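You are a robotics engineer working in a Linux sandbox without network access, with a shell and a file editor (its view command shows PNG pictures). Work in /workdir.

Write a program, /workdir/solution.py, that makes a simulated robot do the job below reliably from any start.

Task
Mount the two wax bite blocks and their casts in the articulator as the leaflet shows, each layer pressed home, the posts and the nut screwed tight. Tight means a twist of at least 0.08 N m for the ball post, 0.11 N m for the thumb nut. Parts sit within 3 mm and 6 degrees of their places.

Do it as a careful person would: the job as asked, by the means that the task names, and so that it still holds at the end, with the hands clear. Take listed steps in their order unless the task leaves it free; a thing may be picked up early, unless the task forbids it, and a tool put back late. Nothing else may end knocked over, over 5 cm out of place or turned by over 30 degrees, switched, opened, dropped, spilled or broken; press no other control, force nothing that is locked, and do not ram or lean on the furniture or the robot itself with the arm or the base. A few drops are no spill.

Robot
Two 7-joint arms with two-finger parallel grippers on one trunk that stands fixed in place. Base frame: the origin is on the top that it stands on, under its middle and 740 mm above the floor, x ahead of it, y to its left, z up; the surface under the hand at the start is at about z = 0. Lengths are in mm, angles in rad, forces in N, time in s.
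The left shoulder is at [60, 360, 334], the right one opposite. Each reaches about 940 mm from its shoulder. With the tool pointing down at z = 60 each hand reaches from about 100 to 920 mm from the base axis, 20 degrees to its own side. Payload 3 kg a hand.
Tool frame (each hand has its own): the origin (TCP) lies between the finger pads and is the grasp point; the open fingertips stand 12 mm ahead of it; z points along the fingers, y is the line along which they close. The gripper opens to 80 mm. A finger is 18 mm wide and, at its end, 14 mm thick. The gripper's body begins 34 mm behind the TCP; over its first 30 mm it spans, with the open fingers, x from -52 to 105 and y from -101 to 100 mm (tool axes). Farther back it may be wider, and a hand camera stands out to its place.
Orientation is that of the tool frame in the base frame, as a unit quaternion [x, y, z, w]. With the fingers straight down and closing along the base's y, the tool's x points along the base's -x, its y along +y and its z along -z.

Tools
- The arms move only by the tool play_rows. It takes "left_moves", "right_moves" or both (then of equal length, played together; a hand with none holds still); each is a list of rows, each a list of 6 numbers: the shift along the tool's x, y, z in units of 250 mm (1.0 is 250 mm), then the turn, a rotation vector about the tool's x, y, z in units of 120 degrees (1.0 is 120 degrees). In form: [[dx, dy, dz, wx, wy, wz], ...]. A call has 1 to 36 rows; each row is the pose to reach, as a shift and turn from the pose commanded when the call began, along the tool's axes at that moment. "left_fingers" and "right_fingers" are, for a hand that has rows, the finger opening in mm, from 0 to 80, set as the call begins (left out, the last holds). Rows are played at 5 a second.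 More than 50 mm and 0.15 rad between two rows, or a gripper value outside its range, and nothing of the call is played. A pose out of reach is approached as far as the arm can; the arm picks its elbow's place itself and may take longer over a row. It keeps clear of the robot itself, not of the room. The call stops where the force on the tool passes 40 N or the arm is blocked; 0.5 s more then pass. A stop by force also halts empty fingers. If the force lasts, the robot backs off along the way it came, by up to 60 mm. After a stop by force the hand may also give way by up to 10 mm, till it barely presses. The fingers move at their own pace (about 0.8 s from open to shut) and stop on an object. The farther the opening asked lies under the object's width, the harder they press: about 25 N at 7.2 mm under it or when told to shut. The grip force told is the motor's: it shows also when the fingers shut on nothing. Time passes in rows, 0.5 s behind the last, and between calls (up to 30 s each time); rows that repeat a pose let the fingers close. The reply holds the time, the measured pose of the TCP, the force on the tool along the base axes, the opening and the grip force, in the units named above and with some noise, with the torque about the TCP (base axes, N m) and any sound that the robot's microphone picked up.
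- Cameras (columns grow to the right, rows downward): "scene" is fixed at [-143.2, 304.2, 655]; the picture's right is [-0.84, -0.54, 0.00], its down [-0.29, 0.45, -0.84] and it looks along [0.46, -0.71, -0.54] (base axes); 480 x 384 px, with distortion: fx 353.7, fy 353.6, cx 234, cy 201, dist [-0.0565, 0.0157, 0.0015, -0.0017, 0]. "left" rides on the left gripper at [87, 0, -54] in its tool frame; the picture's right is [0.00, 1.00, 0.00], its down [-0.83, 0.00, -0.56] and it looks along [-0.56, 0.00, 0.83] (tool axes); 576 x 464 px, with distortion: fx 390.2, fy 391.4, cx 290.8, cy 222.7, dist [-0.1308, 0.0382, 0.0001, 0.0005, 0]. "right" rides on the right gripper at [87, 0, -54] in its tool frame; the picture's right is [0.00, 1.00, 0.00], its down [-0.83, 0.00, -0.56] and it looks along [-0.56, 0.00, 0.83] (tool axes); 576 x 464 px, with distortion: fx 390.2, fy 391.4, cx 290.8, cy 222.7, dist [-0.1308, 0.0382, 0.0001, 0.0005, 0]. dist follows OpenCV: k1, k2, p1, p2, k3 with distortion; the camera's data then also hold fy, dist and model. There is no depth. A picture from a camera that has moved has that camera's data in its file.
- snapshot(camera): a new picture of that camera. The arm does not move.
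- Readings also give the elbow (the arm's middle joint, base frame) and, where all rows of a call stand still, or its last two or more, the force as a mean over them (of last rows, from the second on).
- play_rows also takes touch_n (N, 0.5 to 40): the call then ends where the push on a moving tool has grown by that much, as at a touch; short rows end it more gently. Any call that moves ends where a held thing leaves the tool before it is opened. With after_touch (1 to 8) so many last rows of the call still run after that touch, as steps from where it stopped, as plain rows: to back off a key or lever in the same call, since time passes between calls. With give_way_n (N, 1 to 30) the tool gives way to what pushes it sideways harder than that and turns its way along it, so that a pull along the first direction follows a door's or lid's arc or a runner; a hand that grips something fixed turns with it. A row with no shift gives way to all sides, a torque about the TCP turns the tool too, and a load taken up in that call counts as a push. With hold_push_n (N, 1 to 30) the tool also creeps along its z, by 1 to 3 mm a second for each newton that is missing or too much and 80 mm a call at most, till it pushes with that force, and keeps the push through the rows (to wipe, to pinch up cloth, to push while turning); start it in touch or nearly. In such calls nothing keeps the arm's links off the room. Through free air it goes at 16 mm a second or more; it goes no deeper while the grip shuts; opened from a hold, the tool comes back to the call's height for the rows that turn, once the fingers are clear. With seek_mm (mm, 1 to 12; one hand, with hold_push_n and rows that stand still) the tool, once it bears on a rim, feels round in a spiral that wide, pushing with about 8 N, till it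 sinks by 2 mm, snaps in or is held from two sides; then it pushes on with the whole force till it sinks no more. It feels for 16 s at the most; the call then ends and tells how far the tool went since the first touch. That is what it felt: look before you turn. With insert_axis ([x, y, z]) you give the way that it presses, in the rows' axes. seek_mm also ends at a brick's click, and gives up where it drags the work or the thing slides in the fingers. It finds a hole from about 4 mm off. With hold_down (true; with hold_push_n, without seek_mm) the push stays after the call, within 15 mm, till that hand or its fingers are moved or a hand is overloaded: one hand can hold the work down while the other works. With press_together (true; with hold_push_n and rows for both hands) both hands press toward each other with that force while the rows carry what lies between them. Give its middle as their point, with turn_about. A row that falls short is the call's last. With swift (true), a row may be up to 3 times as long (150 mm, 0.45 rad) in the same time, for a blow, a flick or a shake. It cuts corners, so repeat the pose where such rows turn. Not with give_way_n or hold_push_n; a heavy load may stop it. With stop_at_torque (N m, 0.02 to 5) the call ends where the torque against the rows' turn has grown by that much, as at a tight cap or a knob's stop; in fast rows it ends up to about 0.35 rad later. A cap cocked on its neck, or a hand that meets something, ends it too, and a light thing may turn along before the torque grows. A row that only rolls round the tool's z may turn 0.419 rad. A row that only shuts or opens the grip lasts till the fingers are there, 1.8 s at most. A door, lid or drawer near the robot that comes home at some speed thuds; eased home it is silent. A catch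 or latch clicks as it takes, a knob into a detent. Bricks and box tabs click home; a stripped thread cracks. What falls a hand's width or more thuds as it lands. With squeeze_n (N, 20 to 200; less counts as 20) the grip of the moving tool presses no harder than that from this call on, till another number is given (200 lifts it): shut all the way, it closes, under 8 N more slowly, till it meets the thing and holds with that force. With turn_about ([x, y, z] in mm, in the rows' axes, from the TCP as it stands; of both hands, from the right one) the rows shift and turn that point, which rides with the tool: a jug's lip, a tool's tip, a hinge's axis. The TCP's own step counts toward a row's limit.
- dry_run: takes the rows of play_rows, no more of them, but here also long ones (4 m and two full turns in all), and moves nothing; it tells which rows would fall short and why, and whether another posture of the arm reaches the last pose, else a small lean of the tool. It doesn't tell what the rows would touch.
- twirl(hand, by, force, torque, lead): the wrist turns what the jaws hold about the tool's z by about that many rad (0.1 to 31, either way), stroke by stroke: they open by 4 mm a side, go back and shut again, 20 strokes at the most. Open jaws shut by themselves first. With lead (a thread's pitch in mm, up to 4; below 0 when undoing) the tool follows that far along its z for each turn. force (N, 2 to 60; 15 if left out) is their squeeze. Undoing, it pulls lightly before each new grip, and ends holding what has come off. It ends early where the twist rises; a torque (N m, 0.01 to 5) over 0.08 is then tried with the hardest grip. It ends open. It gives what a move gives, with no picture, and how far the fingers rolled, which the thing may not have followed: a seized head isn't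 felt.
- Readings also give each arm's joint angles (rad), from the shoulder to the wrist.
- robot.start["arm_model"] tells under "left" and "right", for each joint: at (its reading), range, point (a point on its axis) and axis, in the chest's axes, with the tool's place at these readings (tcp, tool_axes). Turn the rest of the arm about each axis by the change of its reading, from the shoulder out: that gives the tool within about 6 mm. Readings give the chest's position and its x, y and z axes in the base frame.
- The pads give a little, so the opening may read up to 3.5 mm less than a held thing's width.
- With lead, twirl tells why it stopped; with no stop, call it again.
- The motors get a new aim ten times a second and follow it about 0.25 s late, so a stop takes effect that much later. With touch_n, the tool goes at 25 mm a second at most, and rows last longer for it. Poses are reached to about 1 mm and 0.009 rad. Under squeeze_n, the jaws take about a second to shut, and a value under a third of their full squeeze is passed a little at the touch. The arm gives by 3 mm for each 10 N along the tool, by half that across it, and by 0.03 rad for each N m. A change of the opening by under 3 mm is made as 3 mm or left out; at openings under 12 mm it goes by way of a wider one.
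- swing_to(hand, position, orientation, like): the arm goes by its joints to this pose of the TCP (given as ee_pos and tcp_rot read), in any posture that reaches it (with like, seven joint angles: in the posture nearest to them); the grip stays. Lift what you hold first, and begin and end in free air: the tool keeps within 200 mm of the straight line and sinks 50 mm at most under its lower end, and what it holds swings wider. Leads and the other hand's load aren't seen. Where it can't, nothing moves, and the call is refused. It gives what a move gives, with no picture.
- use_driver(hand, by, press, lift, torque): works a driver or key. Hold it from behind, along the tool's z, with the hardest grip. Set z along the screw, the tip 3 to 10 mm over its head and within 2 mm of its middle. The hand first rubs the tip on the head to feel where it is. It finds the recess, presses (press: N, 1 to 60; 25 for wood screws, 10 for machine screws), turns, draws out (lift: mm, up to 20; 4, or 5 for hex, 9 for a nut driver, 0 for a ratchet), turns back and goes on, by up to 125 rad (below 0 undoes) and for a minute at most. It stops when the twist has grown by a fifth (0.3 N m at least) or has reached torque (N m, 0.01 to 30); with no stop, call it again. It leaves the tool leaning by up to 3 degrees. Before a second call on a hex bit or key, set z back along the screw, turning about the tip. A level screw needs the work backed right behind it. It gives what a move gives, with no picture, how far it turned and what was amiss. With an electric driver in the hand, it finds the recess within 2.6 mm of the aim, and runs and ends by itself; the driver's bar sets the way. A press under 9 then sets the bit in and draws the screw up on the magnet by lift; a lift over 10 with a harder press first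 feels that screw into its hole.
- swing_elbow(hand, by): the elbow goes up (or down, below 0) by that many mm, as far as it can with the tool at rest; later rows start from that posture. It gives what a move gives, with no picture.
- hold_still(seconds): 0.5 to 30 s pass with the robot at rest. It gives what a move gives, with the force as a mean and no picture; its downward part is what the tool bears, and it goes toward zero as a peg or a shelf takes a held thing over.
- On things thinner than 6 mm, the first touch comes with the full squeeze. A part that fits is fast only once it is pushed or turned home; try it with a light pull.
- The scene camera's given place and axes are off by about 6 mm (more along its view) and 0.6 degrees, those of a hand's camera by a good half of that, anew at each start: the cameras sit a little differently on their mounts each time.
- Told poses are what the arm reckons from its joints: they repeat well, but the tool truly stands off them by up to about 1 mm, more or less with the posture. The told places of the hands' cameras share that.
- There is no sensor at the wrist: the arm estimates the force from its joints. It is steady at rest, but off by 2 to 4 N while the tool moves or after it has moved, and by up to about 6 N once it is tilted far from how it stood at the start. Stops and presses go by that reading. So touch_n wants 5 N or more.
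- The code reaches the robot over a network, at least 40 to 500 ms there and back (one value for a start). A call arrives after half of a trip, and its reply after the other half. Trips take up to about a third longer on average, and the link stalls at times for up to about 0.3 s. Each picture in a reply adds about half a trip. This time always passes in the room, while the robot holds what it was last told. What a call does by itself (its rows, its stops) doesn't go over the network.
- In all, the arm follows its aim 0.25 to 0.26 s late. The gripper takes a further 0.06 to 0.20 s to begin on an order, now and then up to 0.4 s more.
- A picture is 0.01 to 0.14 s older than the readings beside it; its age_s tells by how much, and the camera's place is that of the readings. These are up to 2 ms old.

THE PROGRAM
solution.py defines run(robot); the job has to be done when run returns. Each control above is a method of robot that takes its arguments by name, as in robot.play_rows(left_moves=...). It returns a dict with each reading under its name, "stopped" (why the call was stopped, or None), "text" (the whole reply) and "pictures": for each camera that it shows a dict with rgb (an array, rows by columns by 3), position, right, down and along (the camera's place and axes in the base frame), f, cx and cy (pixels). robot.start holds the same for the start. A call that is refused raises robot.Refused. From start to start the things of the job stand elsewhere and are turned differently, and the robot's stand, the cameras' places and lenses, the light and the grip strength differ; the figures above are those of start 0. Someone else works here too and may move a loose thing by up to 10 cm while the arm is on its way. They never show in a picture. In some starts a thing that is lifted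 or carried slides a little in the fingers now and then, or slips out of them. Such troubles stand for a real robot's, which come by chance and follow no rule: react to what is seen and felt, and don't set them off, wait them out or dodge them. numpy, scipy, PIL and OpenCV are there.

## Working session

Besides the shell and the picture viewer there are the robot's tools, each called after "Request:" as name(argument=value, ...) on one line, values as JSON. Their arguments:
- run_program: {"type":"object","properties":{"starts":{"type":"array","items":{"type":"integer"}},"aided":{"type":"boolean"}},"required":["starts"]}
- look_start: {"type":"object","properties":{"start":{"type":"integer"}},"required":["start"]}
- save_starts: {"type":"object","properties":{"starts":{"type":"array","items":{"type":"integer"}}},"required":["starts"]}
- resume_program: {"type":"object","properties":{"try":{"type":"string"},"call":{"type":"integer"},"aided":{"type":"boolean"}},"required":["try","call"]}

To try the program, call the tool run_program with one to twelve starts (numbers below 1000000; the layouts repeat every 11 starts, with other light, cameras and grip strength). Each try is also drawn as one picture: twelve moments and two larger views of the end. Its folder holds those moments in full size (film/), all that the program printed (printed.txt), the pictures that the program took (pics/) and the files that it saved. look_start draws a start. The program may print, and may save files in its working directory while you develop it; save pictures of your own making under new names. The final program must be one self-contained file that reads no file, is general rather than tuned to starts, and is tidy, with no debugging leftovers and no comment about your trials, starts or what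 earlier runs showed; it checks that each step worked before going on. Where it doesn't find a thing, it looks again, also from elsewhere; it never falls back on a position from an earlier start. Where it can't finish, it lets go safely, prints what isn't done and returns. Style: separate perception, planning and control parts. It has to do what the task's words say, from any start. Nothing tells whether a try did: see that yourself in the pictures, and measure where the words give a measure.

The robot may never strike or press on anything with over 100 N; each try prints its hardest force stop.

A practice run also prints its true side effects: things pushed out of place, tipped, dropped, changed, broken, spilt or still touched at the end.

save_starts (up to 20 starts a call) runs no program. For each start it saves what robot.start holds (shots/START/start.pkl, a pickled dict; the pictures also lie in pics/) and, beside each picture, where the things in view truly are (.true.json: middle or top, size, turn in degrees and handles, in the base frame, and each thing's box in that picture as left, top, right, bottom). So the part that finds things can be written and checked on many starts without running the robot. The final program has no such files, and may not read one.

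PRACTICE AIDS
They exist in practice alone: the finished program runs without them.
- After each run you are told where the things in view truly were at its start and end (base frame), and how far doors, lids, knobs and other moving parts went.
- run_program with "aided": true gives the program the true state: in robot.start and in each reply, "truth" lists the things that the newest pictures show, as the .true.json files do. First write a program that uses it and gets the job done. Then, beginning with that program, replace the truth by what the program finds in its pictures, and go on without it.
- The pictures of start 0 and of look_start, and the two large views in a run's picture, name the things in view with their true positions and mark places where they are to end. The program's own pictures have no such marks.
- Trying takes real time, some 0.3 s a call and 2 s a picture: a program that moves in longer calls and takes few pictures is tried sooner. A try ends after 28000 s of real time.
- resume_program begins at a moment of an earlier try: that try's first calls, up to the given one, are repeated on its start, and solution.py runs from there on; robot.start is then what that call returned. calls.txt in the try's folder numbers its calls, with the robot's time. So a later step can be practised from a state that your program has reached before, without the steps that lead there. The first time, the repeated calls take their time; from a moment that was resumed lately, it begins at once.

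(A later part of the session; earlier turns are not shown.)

```bash
cd /workdir; cut -c1-260 runs/056_start56/x.txt
```

```text
x+0.4 0.0:-3.3 0.0:-3.1 0.0:-3.1 0.8:-3.0 0.9:-2.8 1.5:-2.7 1.5:-2.8 3.2:-4.1 3.2:-3.1 3.2:-3.0 3.2:-3.0 4.6:-3.1 POP 
 home: p 0.5 -0.8 -0.6 0.0 0.1 -0.0 F 4.8 -2.6 -3.8 T 0.12 0.24 0.07 w9.9  
z+0.8 -0.5:-3.7 -0.4:-5.8 -0.4:-7.7 -0.4:-7.8 -0.4:-9.9 -0.4:-12.0 -0.2:-14.2 -0.2:-16.3 -0.2:-16.4 -0.1:-17.5 -0.1:-19.7 
 home: p -0.1 -0.1 -0.1 -0.2 0.0 0.1 F 6.1 -4.6 -18.5 T 0.30 0.08 0.00 w9.7  
 up1.5: p 0.3 0.3 0.1 0.0 0.1 0.2 F 5.0 -4.7 -14.7 T 0.35 0.29 -0.14 w9.7  
z+0.5 0.1:-16.8 
 home: p 0.3 0.1 0.2 0.2 -0.2 -0.2 F 4.3 -4.0 -15.1 T 0.35 0.25 -0.05 w9.7  
 up3: p -0.2 0.2 0.3 0.1 0.3 -0.0 F 4.1 -4.3 -9.8 T 0.32 0.21 0.12 w9.7  
z+0.5 0.3:-12.2 
 home: p 0.4 0.7 0.2 -0.0 -0.1 0.1 F 2.7 -3.2 -9.4 T 0.19 0.42 0.14 w9.7  
 up5: p 0.3 1.1 -0.0 -0.2 -0.1 -0.3 F 1.1 -4.9 0.5 T 0.42 0.39 0.18 w9.7  
z+0.5 -0.0:0.3 -0.0:-1.3 0.1:-3.4 0.1:-3.4 0.1:-5.6 0.1:-5.5 0.1:-5.6 0.2:-8.0 
 home: p 0.0 0.3 0.3 -0.0 0.0 0.1 F 3.3 -2.2 -6.1 T 0.24 0.21 -0.09 w9.7  
y+0.4 0.3:-2.2 0.3:-2.2 0.3:-2.2 0.8:-5.2 0.8:-5.1 0.9:-4.9 1.0:-6.1 1.0:-6.1 1.3:-6.2 1.3:-6.2 1.4:-8.5 1.5:-8.6 1.6:-9.0 1.8:-10.1 
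 home: p -0.2 1.0 0.1 -0.3 0.1 -0.1 F 4.0 -3.1 -7.1 T 0.19 0.37 0.12 w9.7  
z+0.8 0.2:-9.1 0.2:-9.0 0.3:-10.9 0.3:-13.4 0.5:-14.7 0.5:-14.6 0.6:-17.2 0.6:-18.8 
 home: p -0.4 -0.1 0.6 0.0 0.1 -0.0 F 5.2 -3.8 -16.4 T 0.44 0.16 0.17 w9.7  
 up1.5: p -0.4 0.0 0.5 0.0 0.2 -0.0 F 4.1 -4.9 -12.0 T 0.50 0.15 0.18 w9.7  
z+0.5 0.5:-12.1 
 home: p -0.1 0.3 0.6 -0.1 0.0 -0.1 F 2.1 -3.9 -9.8 T 0.49 -0.09 0.05 w9.7  
 up3: p -0.3 0.9 0.8 -0.2 0.3 -0.1 F 1.5 -4.6 -2.1 T 0.56 0.05 0.05 w9.7  
z+0.5 0.8:-4.1 0.8:-4.2 0.8:-6.4 
 home: p -0.0 0.9 0.9 0.0 0.0 0.0 F 1.2 -2.4 -3.5 T 0.30 0.38 0.00 w9.7  
 up5: p -0.1 1.0 -0.9 -0.1 0.2 -0.1 F 0.5 -1.7 3.5 T 0.40 0.46 -0.14 w9.7  
z+0.5 -1.1:3.3 -1.1:3.2 -0.5:2.0 -0.5:1.8 -0.2:-0.9 -0.0:-1.4 -0.0:-1.3 0.6:-3.0 0.6:-3.1 0.6:-4.5 0.6:-6.6 
 home: p 0.4 0.6 0.8 -0.0 -0.1 -0.2 F 1.9 1.1 -5.1 T 0.23 0.05 0.03 w9.7  
x-0.4 -0.1:2.0 -0.2:3.5 -0.4:3.3 -0.4:3.3 -0.5:3.6 -0.5:4.8 -1.6:5.4 -1.7:5.1 -1.7:4.9 -1.8:5.5 -2.3:5.7 -2.4:5.5 -2.8:5.8 -3.3:5.7 
 home: p -1.3 0.4 0.5 -0.4 -0.4 0.4 F -2.6 -3.0 -2.5 T 0.26 -0.01 -0.04 w9.7  
z+0.8 0.5:-2.6 0.5:-6.0 0.5:-6.0 0.6:-8.2 0.7:-9.5 0.9:-11.4 1.0:-11.4 1.1:-13.6 1.2:-15.9 1.3:-18.2 
 home: p 0.1 0.2 1.5 0.1 0.3 -0.3 F 1.0 -4.0 -11.8 T 0.12 0.42 0.15 w9.7  
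 up1.5: p 0.3 0.4 1.6 -0.2 0.0 -0.2 F -0.7 -5.6 -5.1 T 0.33 0.25 0.06 w9.7  
z+0.5 1.6:-5.1 1.6:-5.2 1.6:-7.4 
 home: p 0.2 0.6 1.6 -0.2 0.2 0.1 F 0.2 -1.8 -2.6 T 0.21 0.17 -0.05 w9.7  
 up3: p -0.5 0.1 -1.7 -0.2 0.2 0.1 F 0.0 -0.6 2.8 T 0.25 0.20 0.11 w9.7  
z+0.5 -1.8:2.6 -1.2:2.9 -0.5:2.7 -0.0:2.6 0.4:2.4 0.7:1.4 1.0:-0.9 1.2:-0.9 1.5:-1.2 1.5:-1.9 1.7:-3.7 1.7:-3.7 
 home: p -0.2 0.5 0.8 0.1 0.1 -0.5 F 0.3 -2.2 2.6 T 0.12 0.31 0.12 w9.7  
 up5: p -0.6 -0.2 -5.3 0.1 -0.0 0.1 F 0.6 -0.7 3.6 T 0.46 0.08 0.17 w9.7  
z+0.5 -4.5:3.2 -4.0:3.0 -3.5:2.6 -2.6:2.3 -2.1:2.5 -1.6:2.4 -1.6:2.5 -1.1:2.2 -0.7:2.1 -0.1:2.0 0.4:1.5 0.4:0.6 0.4:0.4 0.8:-2.2 1.2:-2.6 1.2:-3.0 
 home: p 0.2 -0.1 0.7 -0.0 0.0 0.1 F -0.6 -0.7 -0.2 T 0.33 0.16 -0.05 w9.7  
y-0.4 -0.2:-0.8 -0.7:0.7 -0.5:0.2 -1.6:2.2 -1.6:2.2 -1.7:2.1 -2.3:3.6 -2.3:3.6 -2.6:3.9 -2.8:3.9 -3.2:4.1 -3.2:4.1 -3.2:3.9 -4.1:4.5 
 home: p -0.2 -0.2 0.1 0.3 -0.3 0.1 F 0.6 -2.3 1.1 T 0.53 0.12 0.18 w9.7  
z+0.8 0.2:1.0 1.2:-0.3 1.6:-1.2 2.0:-3.9 2.0:-4.0 2.0:-6.1 2.1:-8.4 2.1:-8.4 2.1:-10.7 2.0:-12.4 2.0:-14.8 2.0:-14.7 
 home: p -0.3 0.2 2.1 -0.2 0.0 -0.2 F -0.6 -3.7 -4.0 T 0.35 -0.13 0.05 w9.7  
 up1.5: p 0.4 1.5 1.6 -0.3 0.3 -0.1 F -0.6 -4.0 0.9 T 0.22 0.05 0.08 w9.7  
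z+0.5 1.7:-0.2 1.7:-0.2 1.9:-3.4 1.9:-3.3 2.1:-5.0 2.1:-4.8 2.1:-4.8 2.2:-7.7 
 home: p 0.3 0.2 1.9 -0.2 0.2 0.1 F 2.6 -0.5 -1.2 T 0.26 0.40 0.14 w9.7  
 up3: p -1.0 0.4 -2.7 0.1 -0.1 0.2 F -0.6 -1.8 3.3 T 0.24 0.09 0.22 w9.7  
z+0.5 -2.3:2.8 -1.9:2.0 -1.9:1.1 -1.9:-1.4 -1.9:-1.6 -1.9:-3.6 -1.9:-3.6 -2.0:-5.7 -2.0:-5.6 -2.0:-7.2 
 home: p -1.1 -1.0 -1.6 0.3 -0.1 0.0 F -2.3 -2.5 -11.8 T 0.27 0.04 0.06 w9.4  
 up5: p 0.6 0.4 -1.7 -0.5 -0.1 -0.0 F -1.3 -1.4 -7.3 T 0.47 -0.05 0.06 w9.7  
z+0.5 -1.7:-7.3 
 home: p 0.5 -1.8 -1.4 -0.1 -0.1 -0.0 F 0.9 -0.7 -13.3 T 0.23 0.27 0.11 w9.4  
rz+0.8 0.8:0.08 1.6:0.07 2.3:0.05 3.3:-0.01 4.0:-0.03 4.6:-0.06 5.5:-0.00 6.4:0.11 7.0:0.10 8.2:-0.01 8.8:-0.06 9.5:0.01 10.2:-0.01 11.3:0.05 
 home: p -0.4 -0.5 -1.1 0.2 -0.3 0.0 F 0.3 -3.1 -18.7 T 0.17 0.27 0.17 w9.4  
z+0.8 -1.1:-20.9 
 home: p -0.1 -0.3 -0.9 -0.2 0.2 0.1 F 0.3 -3.7 -22.0 T 0.26 0.09 0.38 w9.4  
 up1.5: p -0.1 -0.1 -0.9 0.1 0.1 -0.2 F 0.1 -3.8 -21.3 T 0.14 0.15 0.32 w9.4  
z+0.5 -1.1:-21.4 
 home: p -0.1 -0.1 -1.0 0.3 -0.2 0.2 F 0.7 -3.8 -25.9 T 0.23 0.29 0.13 w9.4  
 up3: p -0.1 -0.1 -0.9 -0.1 -0.1 -0.0 F -0.5 -6.4 -21.2 T 0.14 0.17 -0.03 w9.4  
z+0.5 -0.9:-21.1 
 home: p -0.2 -0.2 -0.8 -0.0 -0.1 0.0 F -0.4 -3.8 -25.6 T 0.10 0.20 -0.07 w9.4  
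 up5: p -0.1 0.0 -0.8 -0.3 0.2 -0.0 F -2.8 -6.6 -16.9 T 0.19 0.07 0.06 w9.4  
z+0.5 -0.8:-16.8 
 home: p -0.1 0.0 -0.7 -0.2 0.2 -0.0 F -3.2 -5.7 -19.6 T 0.30 0.04 0.14 w9.4  
rx+0.8 0.2:0.22 1.2:0.05 1.9:-0.02 2.6:-0.14 3.4:-0.16 4.1:-0.08 4.9:-0.14 5.6:-0.27 6.2:-0.33 7.3:-0.02 7.6:-0.17 8.5:-0.23 9.5:-0.38 9.7:-0.30 
 home: p 1.0 -0.9 1.5 0.1 0.1 0.1 F 1.7 -5.5 -12.0 T 0.62 0.12 0.11 w9.7  
z+0.8 1.5:-14.1 1.5:-16.2 1.5:-16.3 1.5:-18.4 
 home: p 0.4 0.3 1.4 -0.2 0.2 -0.1 F 3.8 -3.6 -14.7 T 0.39 0.44 0.13 w9.9  
 up1.5: p 0.3 0.4 1.3 -0.2 0.2 -0.0 F 3.7 -3.6 -8.8 T 0.40 0.30 0.11 w9.9  
z+0.5 1.3:-8.9 
 home: p 0.2 0.7 1.3 -0.1 -0.1 -0.0 F 3.1 -2.3 -5.6 T 0.28 0.32 -0.05 w9.9  
 up3: p -0.6 2.0 0.8 -0.1 -0.1 -0.0 F 0.2 -2.3 2.8 T 0.17 0.18 -0.12 w9.9  
z+0.5 0.8:1.5 0.7:-1.3 0.7:-1.2 0.7:-3.5 0.7:-3.4 0.8:-5.7 0.9:-5.6 0.9:-7.9 
 home: p 0.0 -0.2 0.9 0.1 -0.2 0.0 F -1.9 -0.3 -2.3 T 0.08 0.09 0.12 w10.1  
 up5: p 1.5 -0.6 -2.5 0.0 0.1 -0.0 F -0.3 -0.7 3.7 T 0.37 0.21 0.32 w10.1  
z+0.5 -2.1:3.9 -1.5:3.3 -1.0:2.6 -1.0:2.7 -0.3:2.6 0.2:2.8 0.7:3.0 1.2:3.1 1.6:2.9 2.0:1.9 2.0:0.9 2.8:-0.2 2.8:-0.2 4.1:0.0 4.1:0.0 4.6:-2.0 
 home: p -0.6 0.0 -0.7 -0.2 0.0 -0.0 F -1.1 -0.8 3.5 T 0.24 0.05 0.25 w9.9  
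ry+0.8 0.6:0.00 1.3:0.19 2.0:0.34 3.0:0.21 3.6:0.34 4.3:0.22 5.4:0.12 6.1:0.05 6.9:-0.16 7.6:0.07 8.2:0.23 9.1:0.06 10.1:0.05 11.0:0.11 
 home: p 0.5 0.0 0.2 -0.1 -0.1 -0.0 F 0.5 -0.4 2.2 T 0.38 0.07 -0.09 w9.9  
z+0.8 0.8:2.4 1.2:1.8 1.4:1.7 2.8:1.5 POP 3.3:0.1 3.4:-0.5 4.2:-0.4 SNAP 
 home: p -0.8 -0.2 -0.7 -0.2 -0.2 0.1 F 0.2 -0.4 5.6 T 0.40 0.19 0.19 w9.9  
 up1.5: p 0.6 -0.1 -1.3 -0.2 -0.2 0.1 F -0.9 0.1 4.0 T 0.43 0.13 0.04 w9.9  
z+0.5 -1.3:3.9 -0.7:3.9 -0.2:3.5 0.5:3.3 1.0:3.1 1.0:3.1 1.5:2.5 2.0:2.3 2.8:2.9 
 home: p -0.6 0.1 0.6 0.4 0.1 -0.3 F -0.1 -0.2 3.8 T 0.16 0.20 0.13 w9.9  
 up3: p -0.1 0.1 -3.5 -0.1 0.0 -0.0 F -1.3 -0.6 2.5 T 0.45 0.21 0.01 w9.9  
z+0.5 -3.5:2.5 -3.0:2.1 -2.2:1.6 -1.7:1.5 -1.0:1.8 -0.5:1.8 -0.1:1.5 0.4:1.8 1.0:1.6 1.0:1.5 1.5:1.3 2.5:0.7 
 home: p 0.3 -0.2 -0.1 -0.1 0.0 -0.0 F -1.4 -1.1 2.6 T 0.37 0.41 0.10 w9.9  
 up5: p -0.4 0.4 -4.9 -0.1 0.0 -0.0 F 0.1 -2.0 3.5 T 0.06 0.02 0.04 w9.9  
z+0.5 -4.4:3.0 -3.5:3.1 -3.6:3.1 -3.0:3.1 -2.4:2.3 -1.9:2.3 -1.4:2.0 -0.9:2.0 -0.4:1.5 0.1:1.3 0.9:1.0 1.3:0.4 1.5:0.1 1.9:0.3 1.9:0.4 3.4:1.5 
 home: p -0.0 -0.4 0.3 -0.1 0.1 -0.0 F 1.6 -1.8 1.1 T 0.14 -0.01 0.03 w9.9 pop 
ry-0.8 -0.7:0.15 -1.4:0.09 -2.1:0.17 -3.2:0.12 -3.8:0.11 -4.3:0.17 -5.1:0.16 -6.1:0.13 -6.8:0.32 -7.6:0.36 -8.4:0.54 -9.1:0.35 -10.1:0.38 -10.7:0.44 
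 home: p 0.6 -0.2 -0.3 0.1 -0.0 0.0 F -0.8 -0.8 0.8 T 0.32 0.13 0.21 w9.9  
z+0.8 0.9:0.0 0.9:0.1 1.8:-0.1 2.9:-0.5 3.6:-1.7 3.8:-3.0 4.2:-4.8 4.6:-4.7 4.5:-4.9 4.7:-6.6 4.7:-8.7 4.7:-10.7 SNAP 
 home: p 0.4 1.1 0.8 -0.8 0.1 -0.0 F -0.9 -1.7 3.1 T 0.15 0.15 -0.04 w9.7  
 up1.5: p -0.9 0.1 -1.0 0.0 0.2 0.1 F -0.9 -1.7 2.9 T 0.14 0.12 0.11 w9.7  
z+0.5 -0.9:2.8 -0.3:2.9 -0.3:2.9 0.2:2.6 0.7:2.4 1.2:2.4 1.7:1.8 2.5:1.7 2.8:0.9 
 home: p 0.5 -0.6 -0.3 0.1 0.1 0.0 F 1.0 -0.1 3.1 T 0.29 0.13 0.17 w9.7  
 up3: p -0.1 0.2 -2.7 -0.3 -0.2 -0.0 F 0.8 -0.9 3.6 T 0.19 0.06 0.24 w9.7  
z+0.5 -2.7:3.4 -2.3:3.3 -1.8:2.9 -1.0:2.4 -0.5:2.3 -0.0:2.2 0.5:1.8 0.9:2.0 1.7:1.9 1.7:2.0 2.1:2.0 2.6:1.9 
 home: p -0.1 0.3 -0.2 0.2 0.1 0.0 F 1.4 -1.0 2.6 T 0.07 0.06 0.04 w9.7  
 up5: p 0.5 -0.3 -4.6 -0.1 -0.3 0.0 F 0.8 0.3 1.5 T 0.36 0.04 0.00 w9.7  
z+0.5 -3.9:0.7 -3.9:0.8 -3.5:0.8 -3.0:0.3 -2.4:0.5 -1.9:0.5 -1.3:0.5 -0.8:0.5 -0.4:0.7 0.1:0.5 0.9:0.7 1.4:1.1 1.4:1.0 2.1:0.9 2.6:1.3 2.9:1.4 
 home: p -0.1 0.6 -0.1 0.1 0.3 -0.0 F 0.7 -1.3 3.2 T 0.31 0.07 0.04 w9.4  
z+1 0.4:2.8 1.5:2.2 2.7:1.9 3.0:0.1 3.2:-1.9 3.9:-2.4 4.1:-4.3 4.1:-6.8 4.2:-8.2 4.4:-10.8 4.4:-12.6 4.4:-15.0 4.5:-17.1 4.5:-19.6 4.4:-21.8 4.4:-24.1 4.4:-26.3 4.4:-27.5 4.5:-27.5 4.5:-32.1 
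 home: p 0.2 -0.4 4.6 0.2 0.2 -0.2 F 2.7 -5.5 -11.1 T 0.24 0.36 0.16 w9.4  
z+0.8 4.6:-11.2 4.6:-13.8 4.6:-16.1 4.6:-18.3 
 home: p 0.2 1.4 3.3 -0.1 -0.1 -0.2 F 2.2 -5.9 -1.5 T 0.30 0.51 0.11 w9.7  
 up1.5: p -0.8 1.9 0.1 -0.1 -0.1 -0.2 F 1.2 -1.7 2.6 T 0.21 -0.06 0.07 w9.7  
z+0.5 0.6:2.6 1.0:2.5 1.5:2.5 2.4:2.5 2.3:2.6 2.6:1.9 2.8:-0.9 3.2:-1.4 3.3:-1.1 
 home: p -0.7 -0.7 -1.0 0.1 -0.2 0.2 F 0.0 -1.7 1.5 T 0.23 0.00 0.17 w9.7  
 up3: p 0.7 0.1 -2.6 0.2 0.2 -0.1 F -0.0 -0.8 3.0 T 0.33 0.11 0.01 w9.7  
z+0.5 -2.7:2.9 -2.1:2.2 -1.4:2.0 -0.9:1.9 -0.4:2.0 0.2:1.5 0.6:1.4 0.9:1.3 1.6:1.4 2.4:1.5 2.9:1.0 2.9:1.0 
 home: p -0.3 -0.4 0.2 0.2 0.2 -0.1 F 0.3 -1.9 2.3 T 0.13 0.12 0.41 w9.4  
 up5: p -0.0 -0.9 -5.0 -0.2 -0.2 0.4 F 0.6 -1.7 2.9 T 0.15 0.00 0.20 w9.4  
z+0.5 -5.1:2.7 -4.5:2.4 -3.9:2.1 -3.4:2.2 -2.9:1.7 -2.4:1.5 -1.5:0.9 -0.9:0.9 -0.4:0.7 0.1:0.7 0.1:0.6 0.6:0.6 1.1:0.6 1.6:1.1 2.3:1.4 2.8:1.3 
 home: p -0.6 0.7 -0.3 0.1 0.3 -0.1 F -0.3 -2.3 3.2 T 0.16 0.11 -0.13 w9.4  
z-0.5 -0.4:3.1 -0.8:3.0 -1.3:3.4 -1.7:3.4 -2.2:2.8 -3.1:3.1 -3.5:3.3 -4.1:3.5 -4.5:3.5 -4.8:3.5 
 home: p -0.6 0.4 0.5 0.2 0.3 0.4 F -0.0 -0.8 2.3 T 0.25 -0.02 -0.05 w9.4  
z+0.8 1.0:1.9 1.8:2.1 2.8:1.0 2.9:0.1 3.2:-2.5 3.7:-2.9 4.0:-5.4 4.0:-6.1 4.2:-7.9 4.2:-10.0 4.2:-10.1 4.2:-12.6 
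 home: p -0.0 1.0 2.6 0.0 0.0 0.0 F 0.2 -3.9 1.4 T 0.21 0.06 0.12 w9.4  
 up1.5: p -0.5 0.5 -2.2 -0.2 -0.1 -0.1 F 0.7 -1.3 3.9 T 0.06 0.04 0.18 w9.4  
z+0.5 -1.7:3.6 -1.3:3.0 -0.8:2.6 -0.0:2.2 -0.0:2.2 0.5:2.5 1.3:2.1 1.8:1.5 2.2:1.5 
 home: p -0.9 -0.1 0.7 -0.1 0.1 -0.1 F 0.7 -1.9 1.8 T 0.15 -0.15 0.23 w9.4  
 up3: p 0.1 0.1 -3.4 0.2 -0.2 0.1 F 1.0 -2.0 3.7 T 0.07 0.08 0.22 w9.4  
z+0.5 -2.9:3.3 -2.9:3.2 -2.4:3.5 -1.7:3.3 -1.2:3.5 -0.6:3.4 -0.1:3.2 0.5:3.2 1.0:2.7 1.4:2.5 2.3:1.5 2.8:1.3 
 home: p -0.6 -0.5 -0.2 -0.1 0.2 0.2 F 1.2 -1.8 2.3 T 0.26 -0.08 0.09 w9.4  
 up5: p 0.3 0.1 -4.8 -0.4 -0.1 -0.3 F -0.2 -2.9 3.8 T 0.01 0.18 0.12 w9.4  
z+0.5 -4.4:3.5 -4.4:3.6 -3.9:3.0 -3.4:3.1 -2.9:3.2 -2.0:3.5 -1.5:3.4 -0.9:2.9 -0.4:2.8 0.1:2.6 0.6:2.2 0.6:2.2 1.0:1.9 1.5:1.6 2.2:1.9 2.7:1.9 
 home: p 0.3 0.2 0.0 0.2 0.2 -0.3 F -0.7 -2.0 3.2 T -0.00 0.12 0.27 w9.4  
```

```bash
cd /workdir; wc -l src/*.py dev/*.py; cat src/60_job.py
```

```text
   198 src/10_geometry.py
   102 src/20_models.py
   149 src/25_parts.py
   197 src/30_vision.py
   104 src/33_detect.py
   191 src/35_survey.py
   420 src/40_planning.py
   133 src/50_control.py
   411 src/60_job.py
    48 dev/ba.py
     3 dev/core.py
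    35 dev/data.py
    20 dev/det.py
    27 dev/det2.py
    17 dev/e1.py
    33 dev/e2.py
    78 dev/e3.py
    82 dev/e4.py
    30 dev/e5.py
    26 dev/e6.py
    30 dev/e7.py
    28 dev/e8.py
    19 dev/e9.py
    38 dev/feas.py
    18 dev/hand.py
    45 dev/kin.py
    11 dev/layouts.py
    36 dev/lib0.py
    36 dev/lib1.py
   106 dev/lib2.py
   106 dev/rig.py
   120 dev/shapes.py
    12 dev/sheet.py
    20 dev/show.py
    22 dev/survey_data.py
    29 dev/why.py
  2980 total


# ----------------------------------------------------------------------------------------------
# Handling: both arms, moving about and moving parts
# ----------------------------------------------------------------------------------------------

@dataclass
class Load:
    """A part in a hand, with its pose in the tool frame and the hold and pose in which it was taken."""
    arm: Arm
    part: Part
    in_hand: np.ndarray
    hold: Hold
    origin: np.ndarray

    @property
    def pose(self):
        return self.arm.pose @ self.in_hand

    def tool_for(self, goal, hold):
        """The tool pose that brings the part to the goal; a round part may turn so that the hand stays as planned."""
        yaw = yaw_of(hold.pose @ self.in_hand) if self.part.round else 0
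        return goal @ turn("z", yaw) @ inverse(self.in_hand)


class Hands:
    def __init__(self, robot):
        self.sounds = []
        self.arms = {side: Arm(robot, side, self.sounds) for side in ("left", "right")}
        self.bench = Bench(joined(arm.chain.column() for arm in self.arms.values()))
        self.planner = Planner({side: arm.chain for side, arm in self.arms.items()}, self.bench)
        self.things = self.bench.things
        self.load = None

    # Getting about

    def swing(self, arm, joints):
        """Go to a posture; if there is no direct way, by way of the parking place."""
        try:
            self.swing_directly(arm, joints)
        except Blocked:
            self.swing_directly(arm, self.planner.parks[arm.side])
            self.swing_directly(arm, joints)

    def swing_directly(self, arm, joints):
        if np.abs(arm.joints - joints).max() < 0.05:
            return
        load = self.load if self.load and self.load.arm is arm else None
        space = self.planner.space(arm.side, without(self.things, load and load.part))
        way = space.route(arm.joints, joints, arm.opening, load and (load.part.mesh, load.in_hand))
        if way is None:
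            raise Blocked(f"there is no free way for the {arm.side} arm")
        risen, _, goal = arm.chain.forward([*way, joints])[0]
        if distance(arm.pose, risen) > 5 and not arm.glide(risen, pace=15):
            raise Setback(f"the {arm.side} hand was stopped as it rose")
        arm.swing(way[1])
        if distance(arm.pose, goal) > 5:
            roomy = space.way_gap(joints, arm.opening, None) > 15
            if not (arm.glide(goal, pace=15) if roomy else arm.creep(goal)):
                raise Setback(f"the {arm.side} hand was stopped as it sank")

    def park(self, arm):
        self.swing(arm, self.planner.parks[arm.side])

    def hover(self, arm, tool, height):
        """Bring the tool over a pose, in a posture from which it can go straight down."""
        self.park(next(other for other in self.arms.values() if other is not arm))
        joints, strain = arm.chain.postures(*(above(tool, z) for z in (height, height / 2, 0)))
        if not np.isfinite(strain[0]):
            raise Blocked(f"the {arm.side} arm does not reach")
        self.swing(arm, joints[0])
        self.check_load()
        if not arm.can_reach(tool):
            raise Blocked(f"the {arm.side} arm cannot go down there")

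    def approach(self, part, hold):
        """Bring the open hand over a part and return the arm with its picture."""
        arm = self.arms[hold.side]
        arm.open_to(hold.grip.opening)
        with self.planner.trying(part, hold):
            self.hover(arm, self.things[part] @ hold.pose, HOVER)
        return arm, arm.look()

    # Looking round

    def get_ready(self):
        """Park the arms and find out how their cameras sit."""
        for arm in sorted(self.arms.values(), key=lambda arm: -arm.pose[0, 3]):
            arm.glide(at_height(arm.pose, max(arm.pose[2, 3], 380)))
            arm.swing(self.planner.parks[arm.side])
        for arm in self.arms.values():
            fits = []
            while len(fits) < 3 and not any(fit.support > 0.5 for fit in fits):
                if fits:
                    arm.glide(shift(60, 0, -40) @ arm.pose @ turn("z", 25))
                views = []
                for opening in (20, 50, 80):
                    arm.open_to(opening)
                    views.append(arm.look())
                fits.append(camera_correction(views))
            arm.correction = best_fit(fits).pose

    def overview(self, x, offset):
        """Pictures from straight above along the bench; each arm takes those of its side."""
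        shots = []
        for side, ys in (("left", (80, 320, 560)), ("right", (-160, -400, -640))):
            arm, views = self.arms[side], []
            self.park(self.arms["right" if side == "left" else "left"])
            arm.open_to(80)
            for y in ys:
                camera = pose_of((x, y + offset, 450), [[0, 1, 0], [1, 0, 0], [0, 0, -1]])
                joints, strain = arm.chain.postures(camera @ inverse(CAMERA_MOUNT))
                if np.isfinite(strain[0]):
                    with contextlib.suppress(Blocked):
                        self.swing(arm, joints[0])
                        views.append(arm.look())
            if views and arm.mat is None:
                arm.mat = mat_hue(views)
            shots += [(view, arm.mat) for view in views]
        return Overview(shots)

    def survey(self, mounted):
        """Find everything anew; if something is missing, look again from elsewhere."""
        for station in ((330, 0), (400, 120)):
            with contextlib.suppress(NotFound):
                return self.bench.survey(self.overview(*station), mounted)
        self.bench.survey(self.overview(260, -60), mounted)

    # Taking and setting down

    def check_load(self):
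        if self.load and self.load.arm.opening < 4:
            part, self.load = self.load.part, None
            raise Setback(f"the {part.name} slipped out of the fingers")

    def take(self, part, hold):
        arm, view = self.approach(part, hold)
        seen = self.bench.locate_standing(view, part)
        with self.planner.trying(part, hold):
            if not arm.creep(above(seen @ hold.pose, 30), seen @ hold.pose):
                raise Blocked(f"the hand did not get down to the {part.name}")
        arm.grasp(part.squeeze)
        if abs(arm.opening - hold.grip.width) > 5:
            raise Setback(f"the fingers did not close on the {part.name} as they should")
        self.load = Load(arm, part, inverse(arm.pose) @ seen, hold, seen)
        return arm

    def pick_up(self, part, hold):
        arm, height = self.take(part, hold), lift_height(part, self.things)
        if not arm.creep(shift(*height * self.load.origin[:3, 2]) @ arm.pose, touch=20):
            raise Setback(f"the {part.name} was held back as it was lifted")
        self.check_load()

    def look_at_load(self):
        load = self.load
        self.check_load()
        view = load.arm.look()
        load.in_hand = measure_held(view, load.part, load.in_hand)
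        self.things[load.part] = load.pose
        return view

    def let_go(self):
        load, self.load = self.load, None
        self.things[load.part] = load.pose
        self.back_off(load.arm, load.hold.grip.opening)

    @staticmethod
    def back_off(arm, opening):
        arm.open_to(opening)
        arm.creep(above(arm.pose, HOVER), touch=20)

    def set_down(self, spot, hold):
        load, arm = self.load, self.load.arm
        self.hover(arm, spot @ hold.pose, HOVER)
        view = self.look_at_load()
        in_rack = rack_hole_at(load.part, spot, self.things) is not None
        if in_rack:
            self.bench.locate(view, RACK)
            spot = rack_hole_at(load.part, spot, self.things)
        tool = load.tool_for(spot, hold)
        if arm.creep(above(tool, 4), touch=6 if in_rack else 9):
            arm.ease(arm.press(5, tool[2, 3] - 4))
        elif in_rack:
            arm.seek(8)
        if arm.pose[2, 3] > tool[2, 3] + 8:
            raise Setback(f"the spot for the {load.part.name} is not free")
        self.let_go()
        self.things[load.part] = at_height(level(self.things[load.part]), spot[2, 3])

    def relocate(self, move):
        """Carry a loose part to another spot; the base, which is heavy, is only raised a little and dragged."""
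        if move.part is not BASE:
            self.pick_up(move.part, move.take)
            with self.planner.trying(move.part, move.put):
                return self.set_down(move.goal, move.put)
        arm = self.take(BASE, move.take)
        goal = self.load.tool_for(at_height(move.goal, self.load.origin[2, 3]), move.put)
        arm.glide(above(arm.pose, 1.5), above(goal, 1.5), goal, pace=4, spin_pace=2)
        self.let_go()
        self.bench.locate(arm.look(), BASE)

    def come_clear(self):
        """After a setback: put back what is held, and lift the hands off the work."""
        load = self.load
        if load and load.part is not BASE:
            with contextlib.suppress(Setback):
                self.check_load()
                load.arm.creep(above(load.arm.pose, load.part.lead_in + 10), touch=20)
                self.set_down(level(load.origin), load.hold)
        if self.load:
            self.load.arm.creep(at_height(self.load.arm.pose, self.load.hold.pose[2, 3]), touch=6)
            self.let_go()
        for arm in self.arms.values():
            if arm.pose[2, 3] < 200:
                self.back_off(arm, min(80, arm.opening + 8 * arm.gripping))


# ----------------------------------------------------------------------------------------------
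# The job
# ----------------------------------------------------------------------------------------------

class Job(Hands):
    ATTEMPTS = 8

    def __init__(self, robot):
        super().__init__(robot)
        self.mounted, self.written_off = [], 0

    def run(self):
        try:
            self.get_ready()
            self.survey([])
            self.persist(self.make_room)
            for part in LEAFLET:
                self.persist(self.mount, part)
                self.mounted.append(part)
            print("The articulator is assembled.")
        except Setback as setback:
            print(f"Stopped: {setback}. Not done: {', '.join(part.name for part in LEAFLET[len(self.mounted):])}.")
        for arm in self.arms.values():
            with contextlib.suppress(Setback):
                self.park(arm)

    def persist(self, step, *arguments):
        """Do a step; after a setback come clear, look at everything anew and try again."""
        for attempts_left in reversed(range(self.ATTEMPTS)):
            try:
                return step(*arguments)
            except Setback as setback:
                self.come_clear()
                if not attempts_left:
                    raise
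                print(f"Trying again: {setback}.")
                self.survey(self.mounted)

    def make_room(self):
        for _ in range(4):
            move = self.planner.towards_room(self.things)
            if not move.take:
                break
            self.relocate(move)

    def mount(self, part):
        if not seated(part, self.things, part.thread + 2):
            self.put_on(self.bring(part))
            if not seated(part, self.things, part.thread + 2):
                raise Setback(f"the {part.name} did not land on its seat")
        if part.thread:
            self.tighten(part)
        self.press_layers(part)
        if not seated(part, self.things):
            raise Setback(f"the {part.name} is not down on its seat")

    def loose_layers(self, part):
        """How many of the push fits up to this part have not been heard to snap home, or have popped out since."""
        fits = sum(other.snaps for other in {*self.mounted, part})
        return fits - self.sounds.count("snap") + self.sounds.count("pop") - self.written_off

    def press_layers(self, part):
        """Press on the newest push fit, or on top of the stack, until all of them are home."""
        top = next(other for other in (part, *self.mounted[::-1]) if other.snaps and (other is part or other is not TABLE))
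        for force in (29, 36):
            if self.loose_layers(part) > 0:
                self.push_home(top, force)
        if self.loose_layers(part) > 0 and NUT in self.mounted:
            self.tighten(NUT)
        if self.loose_layers(part) > 0:
            print(f"A layer under the {top.name} was pressed hard, but was not heard to snap home.")
        self.written_off += self.loose_layers(part)

    def bring(self, part):
        """Take the part and hold it over its seat; returns the hold for putting it on."""
        for _ in range(6):
            move = self.planner.towards_mounting(part, self.things)
            if not move.take:
                break
            if move.part is part and distance(move.goal, seat_of(part, self.things)) < 1:
                self.pick_up(part, move.take)
                with self.planner.trying(part, move.put):
                    self.hover(self.load.arm, move.goal @ move.put.pose, approach_height(part))
                return move.put
            self.relocate(move)
        self.planner.banned.clear()
        raise Setback(f"there is no room to take the {part.name} and put it on")

    def aim(self, hold):
        """Hold the load just over its seat, measure both in one picture, and return the tool pose for the seat."""
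        load, part = self.load, self.load.part
        if not load.arm.creep(above(load.tool_for(seat_of(part, self.things), hold), part.lead_in + 8)):
            raise Setback(f"the {part.name} touched something on its way")
        view = self.look_at_load()
        self.bench.locate_articulator(view, part)
        seat = seat_of(part, self.things)
        if part is PIN:
            seat[:2, 3] = apply(self.bench.locate(view, TOP_ARM, (1, 1, 0.1, 0.1, 0.1, 1)), (*PEG, 17))[:2]
        return load.tool_for(seat, hold)

    def lower(self, tool):
        """Bring the load down, feeling its way where it enters and where it lands; returns how high it stayed."""
        arm, part, floor = self.load.arm, self.load.part, tool[2, 3]
        arm.arrive(above(tool, part.lead_in + 5), pace=5)
        arm.creep(above(tool, part.lead_in), touch=6)
        for _ in range(4):
            last = arm.pose[2, 3] < floor + 14
            load = arm.press(part.force, floor - 3 if last else arm.pose[2, 3] - 9)
            if last or load[2] >= part.force:
                break
            if not arm.glide(at_height(arm.pose, floor + 4), pace=2.5, touch_n=7):
                arm.glide(above(arm.pose, 3), rest=2)
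        height = arm.pose[2, 3] - floor
        arm.ease(load)
        return height

    def put_on(self, hold):
        arm, part = self.load.arm, self.load.part
        for _ in range(3):
            height = self.lower(self.aim(hold))
            self.check_load()
            guided = part is PIN and height < PIN.lead_in - 25
            if guided or height < part.thread + 4 or (part.snaps and self.loose_layers(part) <= 0):
                self.let_go()
                return self.bench.inspect(arm.look(), part)
            arm.creep(above(arm.pose, part.lead_in + 8 - height), touch=20)
        raise Setback(f"the {part.name} does not go down onto its seat")

    def push_home(self, part, force):
        hold = self.planner.push(part, self.things)
        if hold is None:
            raise Setback(f"there is no room to press on the {part.name}")
        arm, view = self.approach(part, hold)
        self.bench.inspect(view, part)
        tool = seat_of(part, self.things) @ level(off_seat(part, self.things)) @ hold.pose
        arm.creep(above(tool, 6))
        arm.press(force, tool[2, 3] - 10, step=1.5)
        arm.creep(above(tool, HOVER), touch=20)
        self.bench.inspect(arm.look(), part)

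    def tighten(self, part):
        """Screw a part down its stud, stroke by stroke, until it takes the torque."""
        way = self.planner.turning(part, self.things)
        if way is None:
            raise Setback(f"there is no room to turn the {part.name}")
        hold, stroke = way
        height = np.clip(off_seat(part, self.things)[2, 3], 0, part.thread)
        self.things[part] = above(seat_of(part, self.things), height)
        arm, view = self.approach(part, hold)
        axis = self.bench.inspect(view, part) @ shift(z=hold.pose[2, 3])
        tool = seat_of(part, self.things) @ hold.pose
        tool[:2, 3] = axis[:2, 3]
        arm.creep(above(tool, height))
        turned, rescues = 0, 0
        for _ in range(int(360 * (part.thread / PITCH + 5) / stroke)):
            start = above(tool, max(0, height - turned * PITCH / 360))
            tight = self.screw_stroke(arm, part, start, stroke)
            turned += stroke
            if part is NUT and self.loose_layers(part) > 0 and rescues < 8:
                undone = self.rock_home(arm, start, stroke)
                turned, rescues, tight = turned - undone, rescues + 1, tight and not undone
            if tight:
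                self.back_off(arm, hold.grip.opening)
                return self.bench.inspect(arm.look(), part)
        raise Setback(f"the {part.name} does not get tight")

    @staticmethod
    def screw_stroke(arm, part, start, stroke):
        """One stroke; the nut is pushed down meanwhile, since its stud could work the wax layers loose."""
        if arm.gripping:
            arm.open_to(part.grips[0].opening)
        arm.glide(start, spin_pace=8.4, rest=2)
        if part is NUT:
            arm.grasp(20)
            arm.glide(above(arm.pose, -4), rest=2)
        return arm.twirl(stroke, 20, part.torque)

    def rock_home(self, arm, start, stroke):
        """Press a layer that has popped out home again through the nut; if it is twisted, turn the nut back until
        it snaps. Returns by how much the nut was turned back."""
        arm.open_to(NUT.grips[0].opening)
        arm.glide(start @ turn("z", stroke), spin_pace=8.4, rest=2)
        arm.grasp(200)
        load, undone = arm.press(22, start[2, 3] - 3, step=1.5), 0
        while self.loose_layers(NUT) > 0 and undone < stroke:
            arm.glide(arm.pose @ turn("z", -10), rest=2)
            undone += 10
        arm.ease(load * (0, 0, 0.7))
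        arm.open_to(NUT.grips[0].opening)
        return undone


def run(robot):
    Job(robot).run()
```

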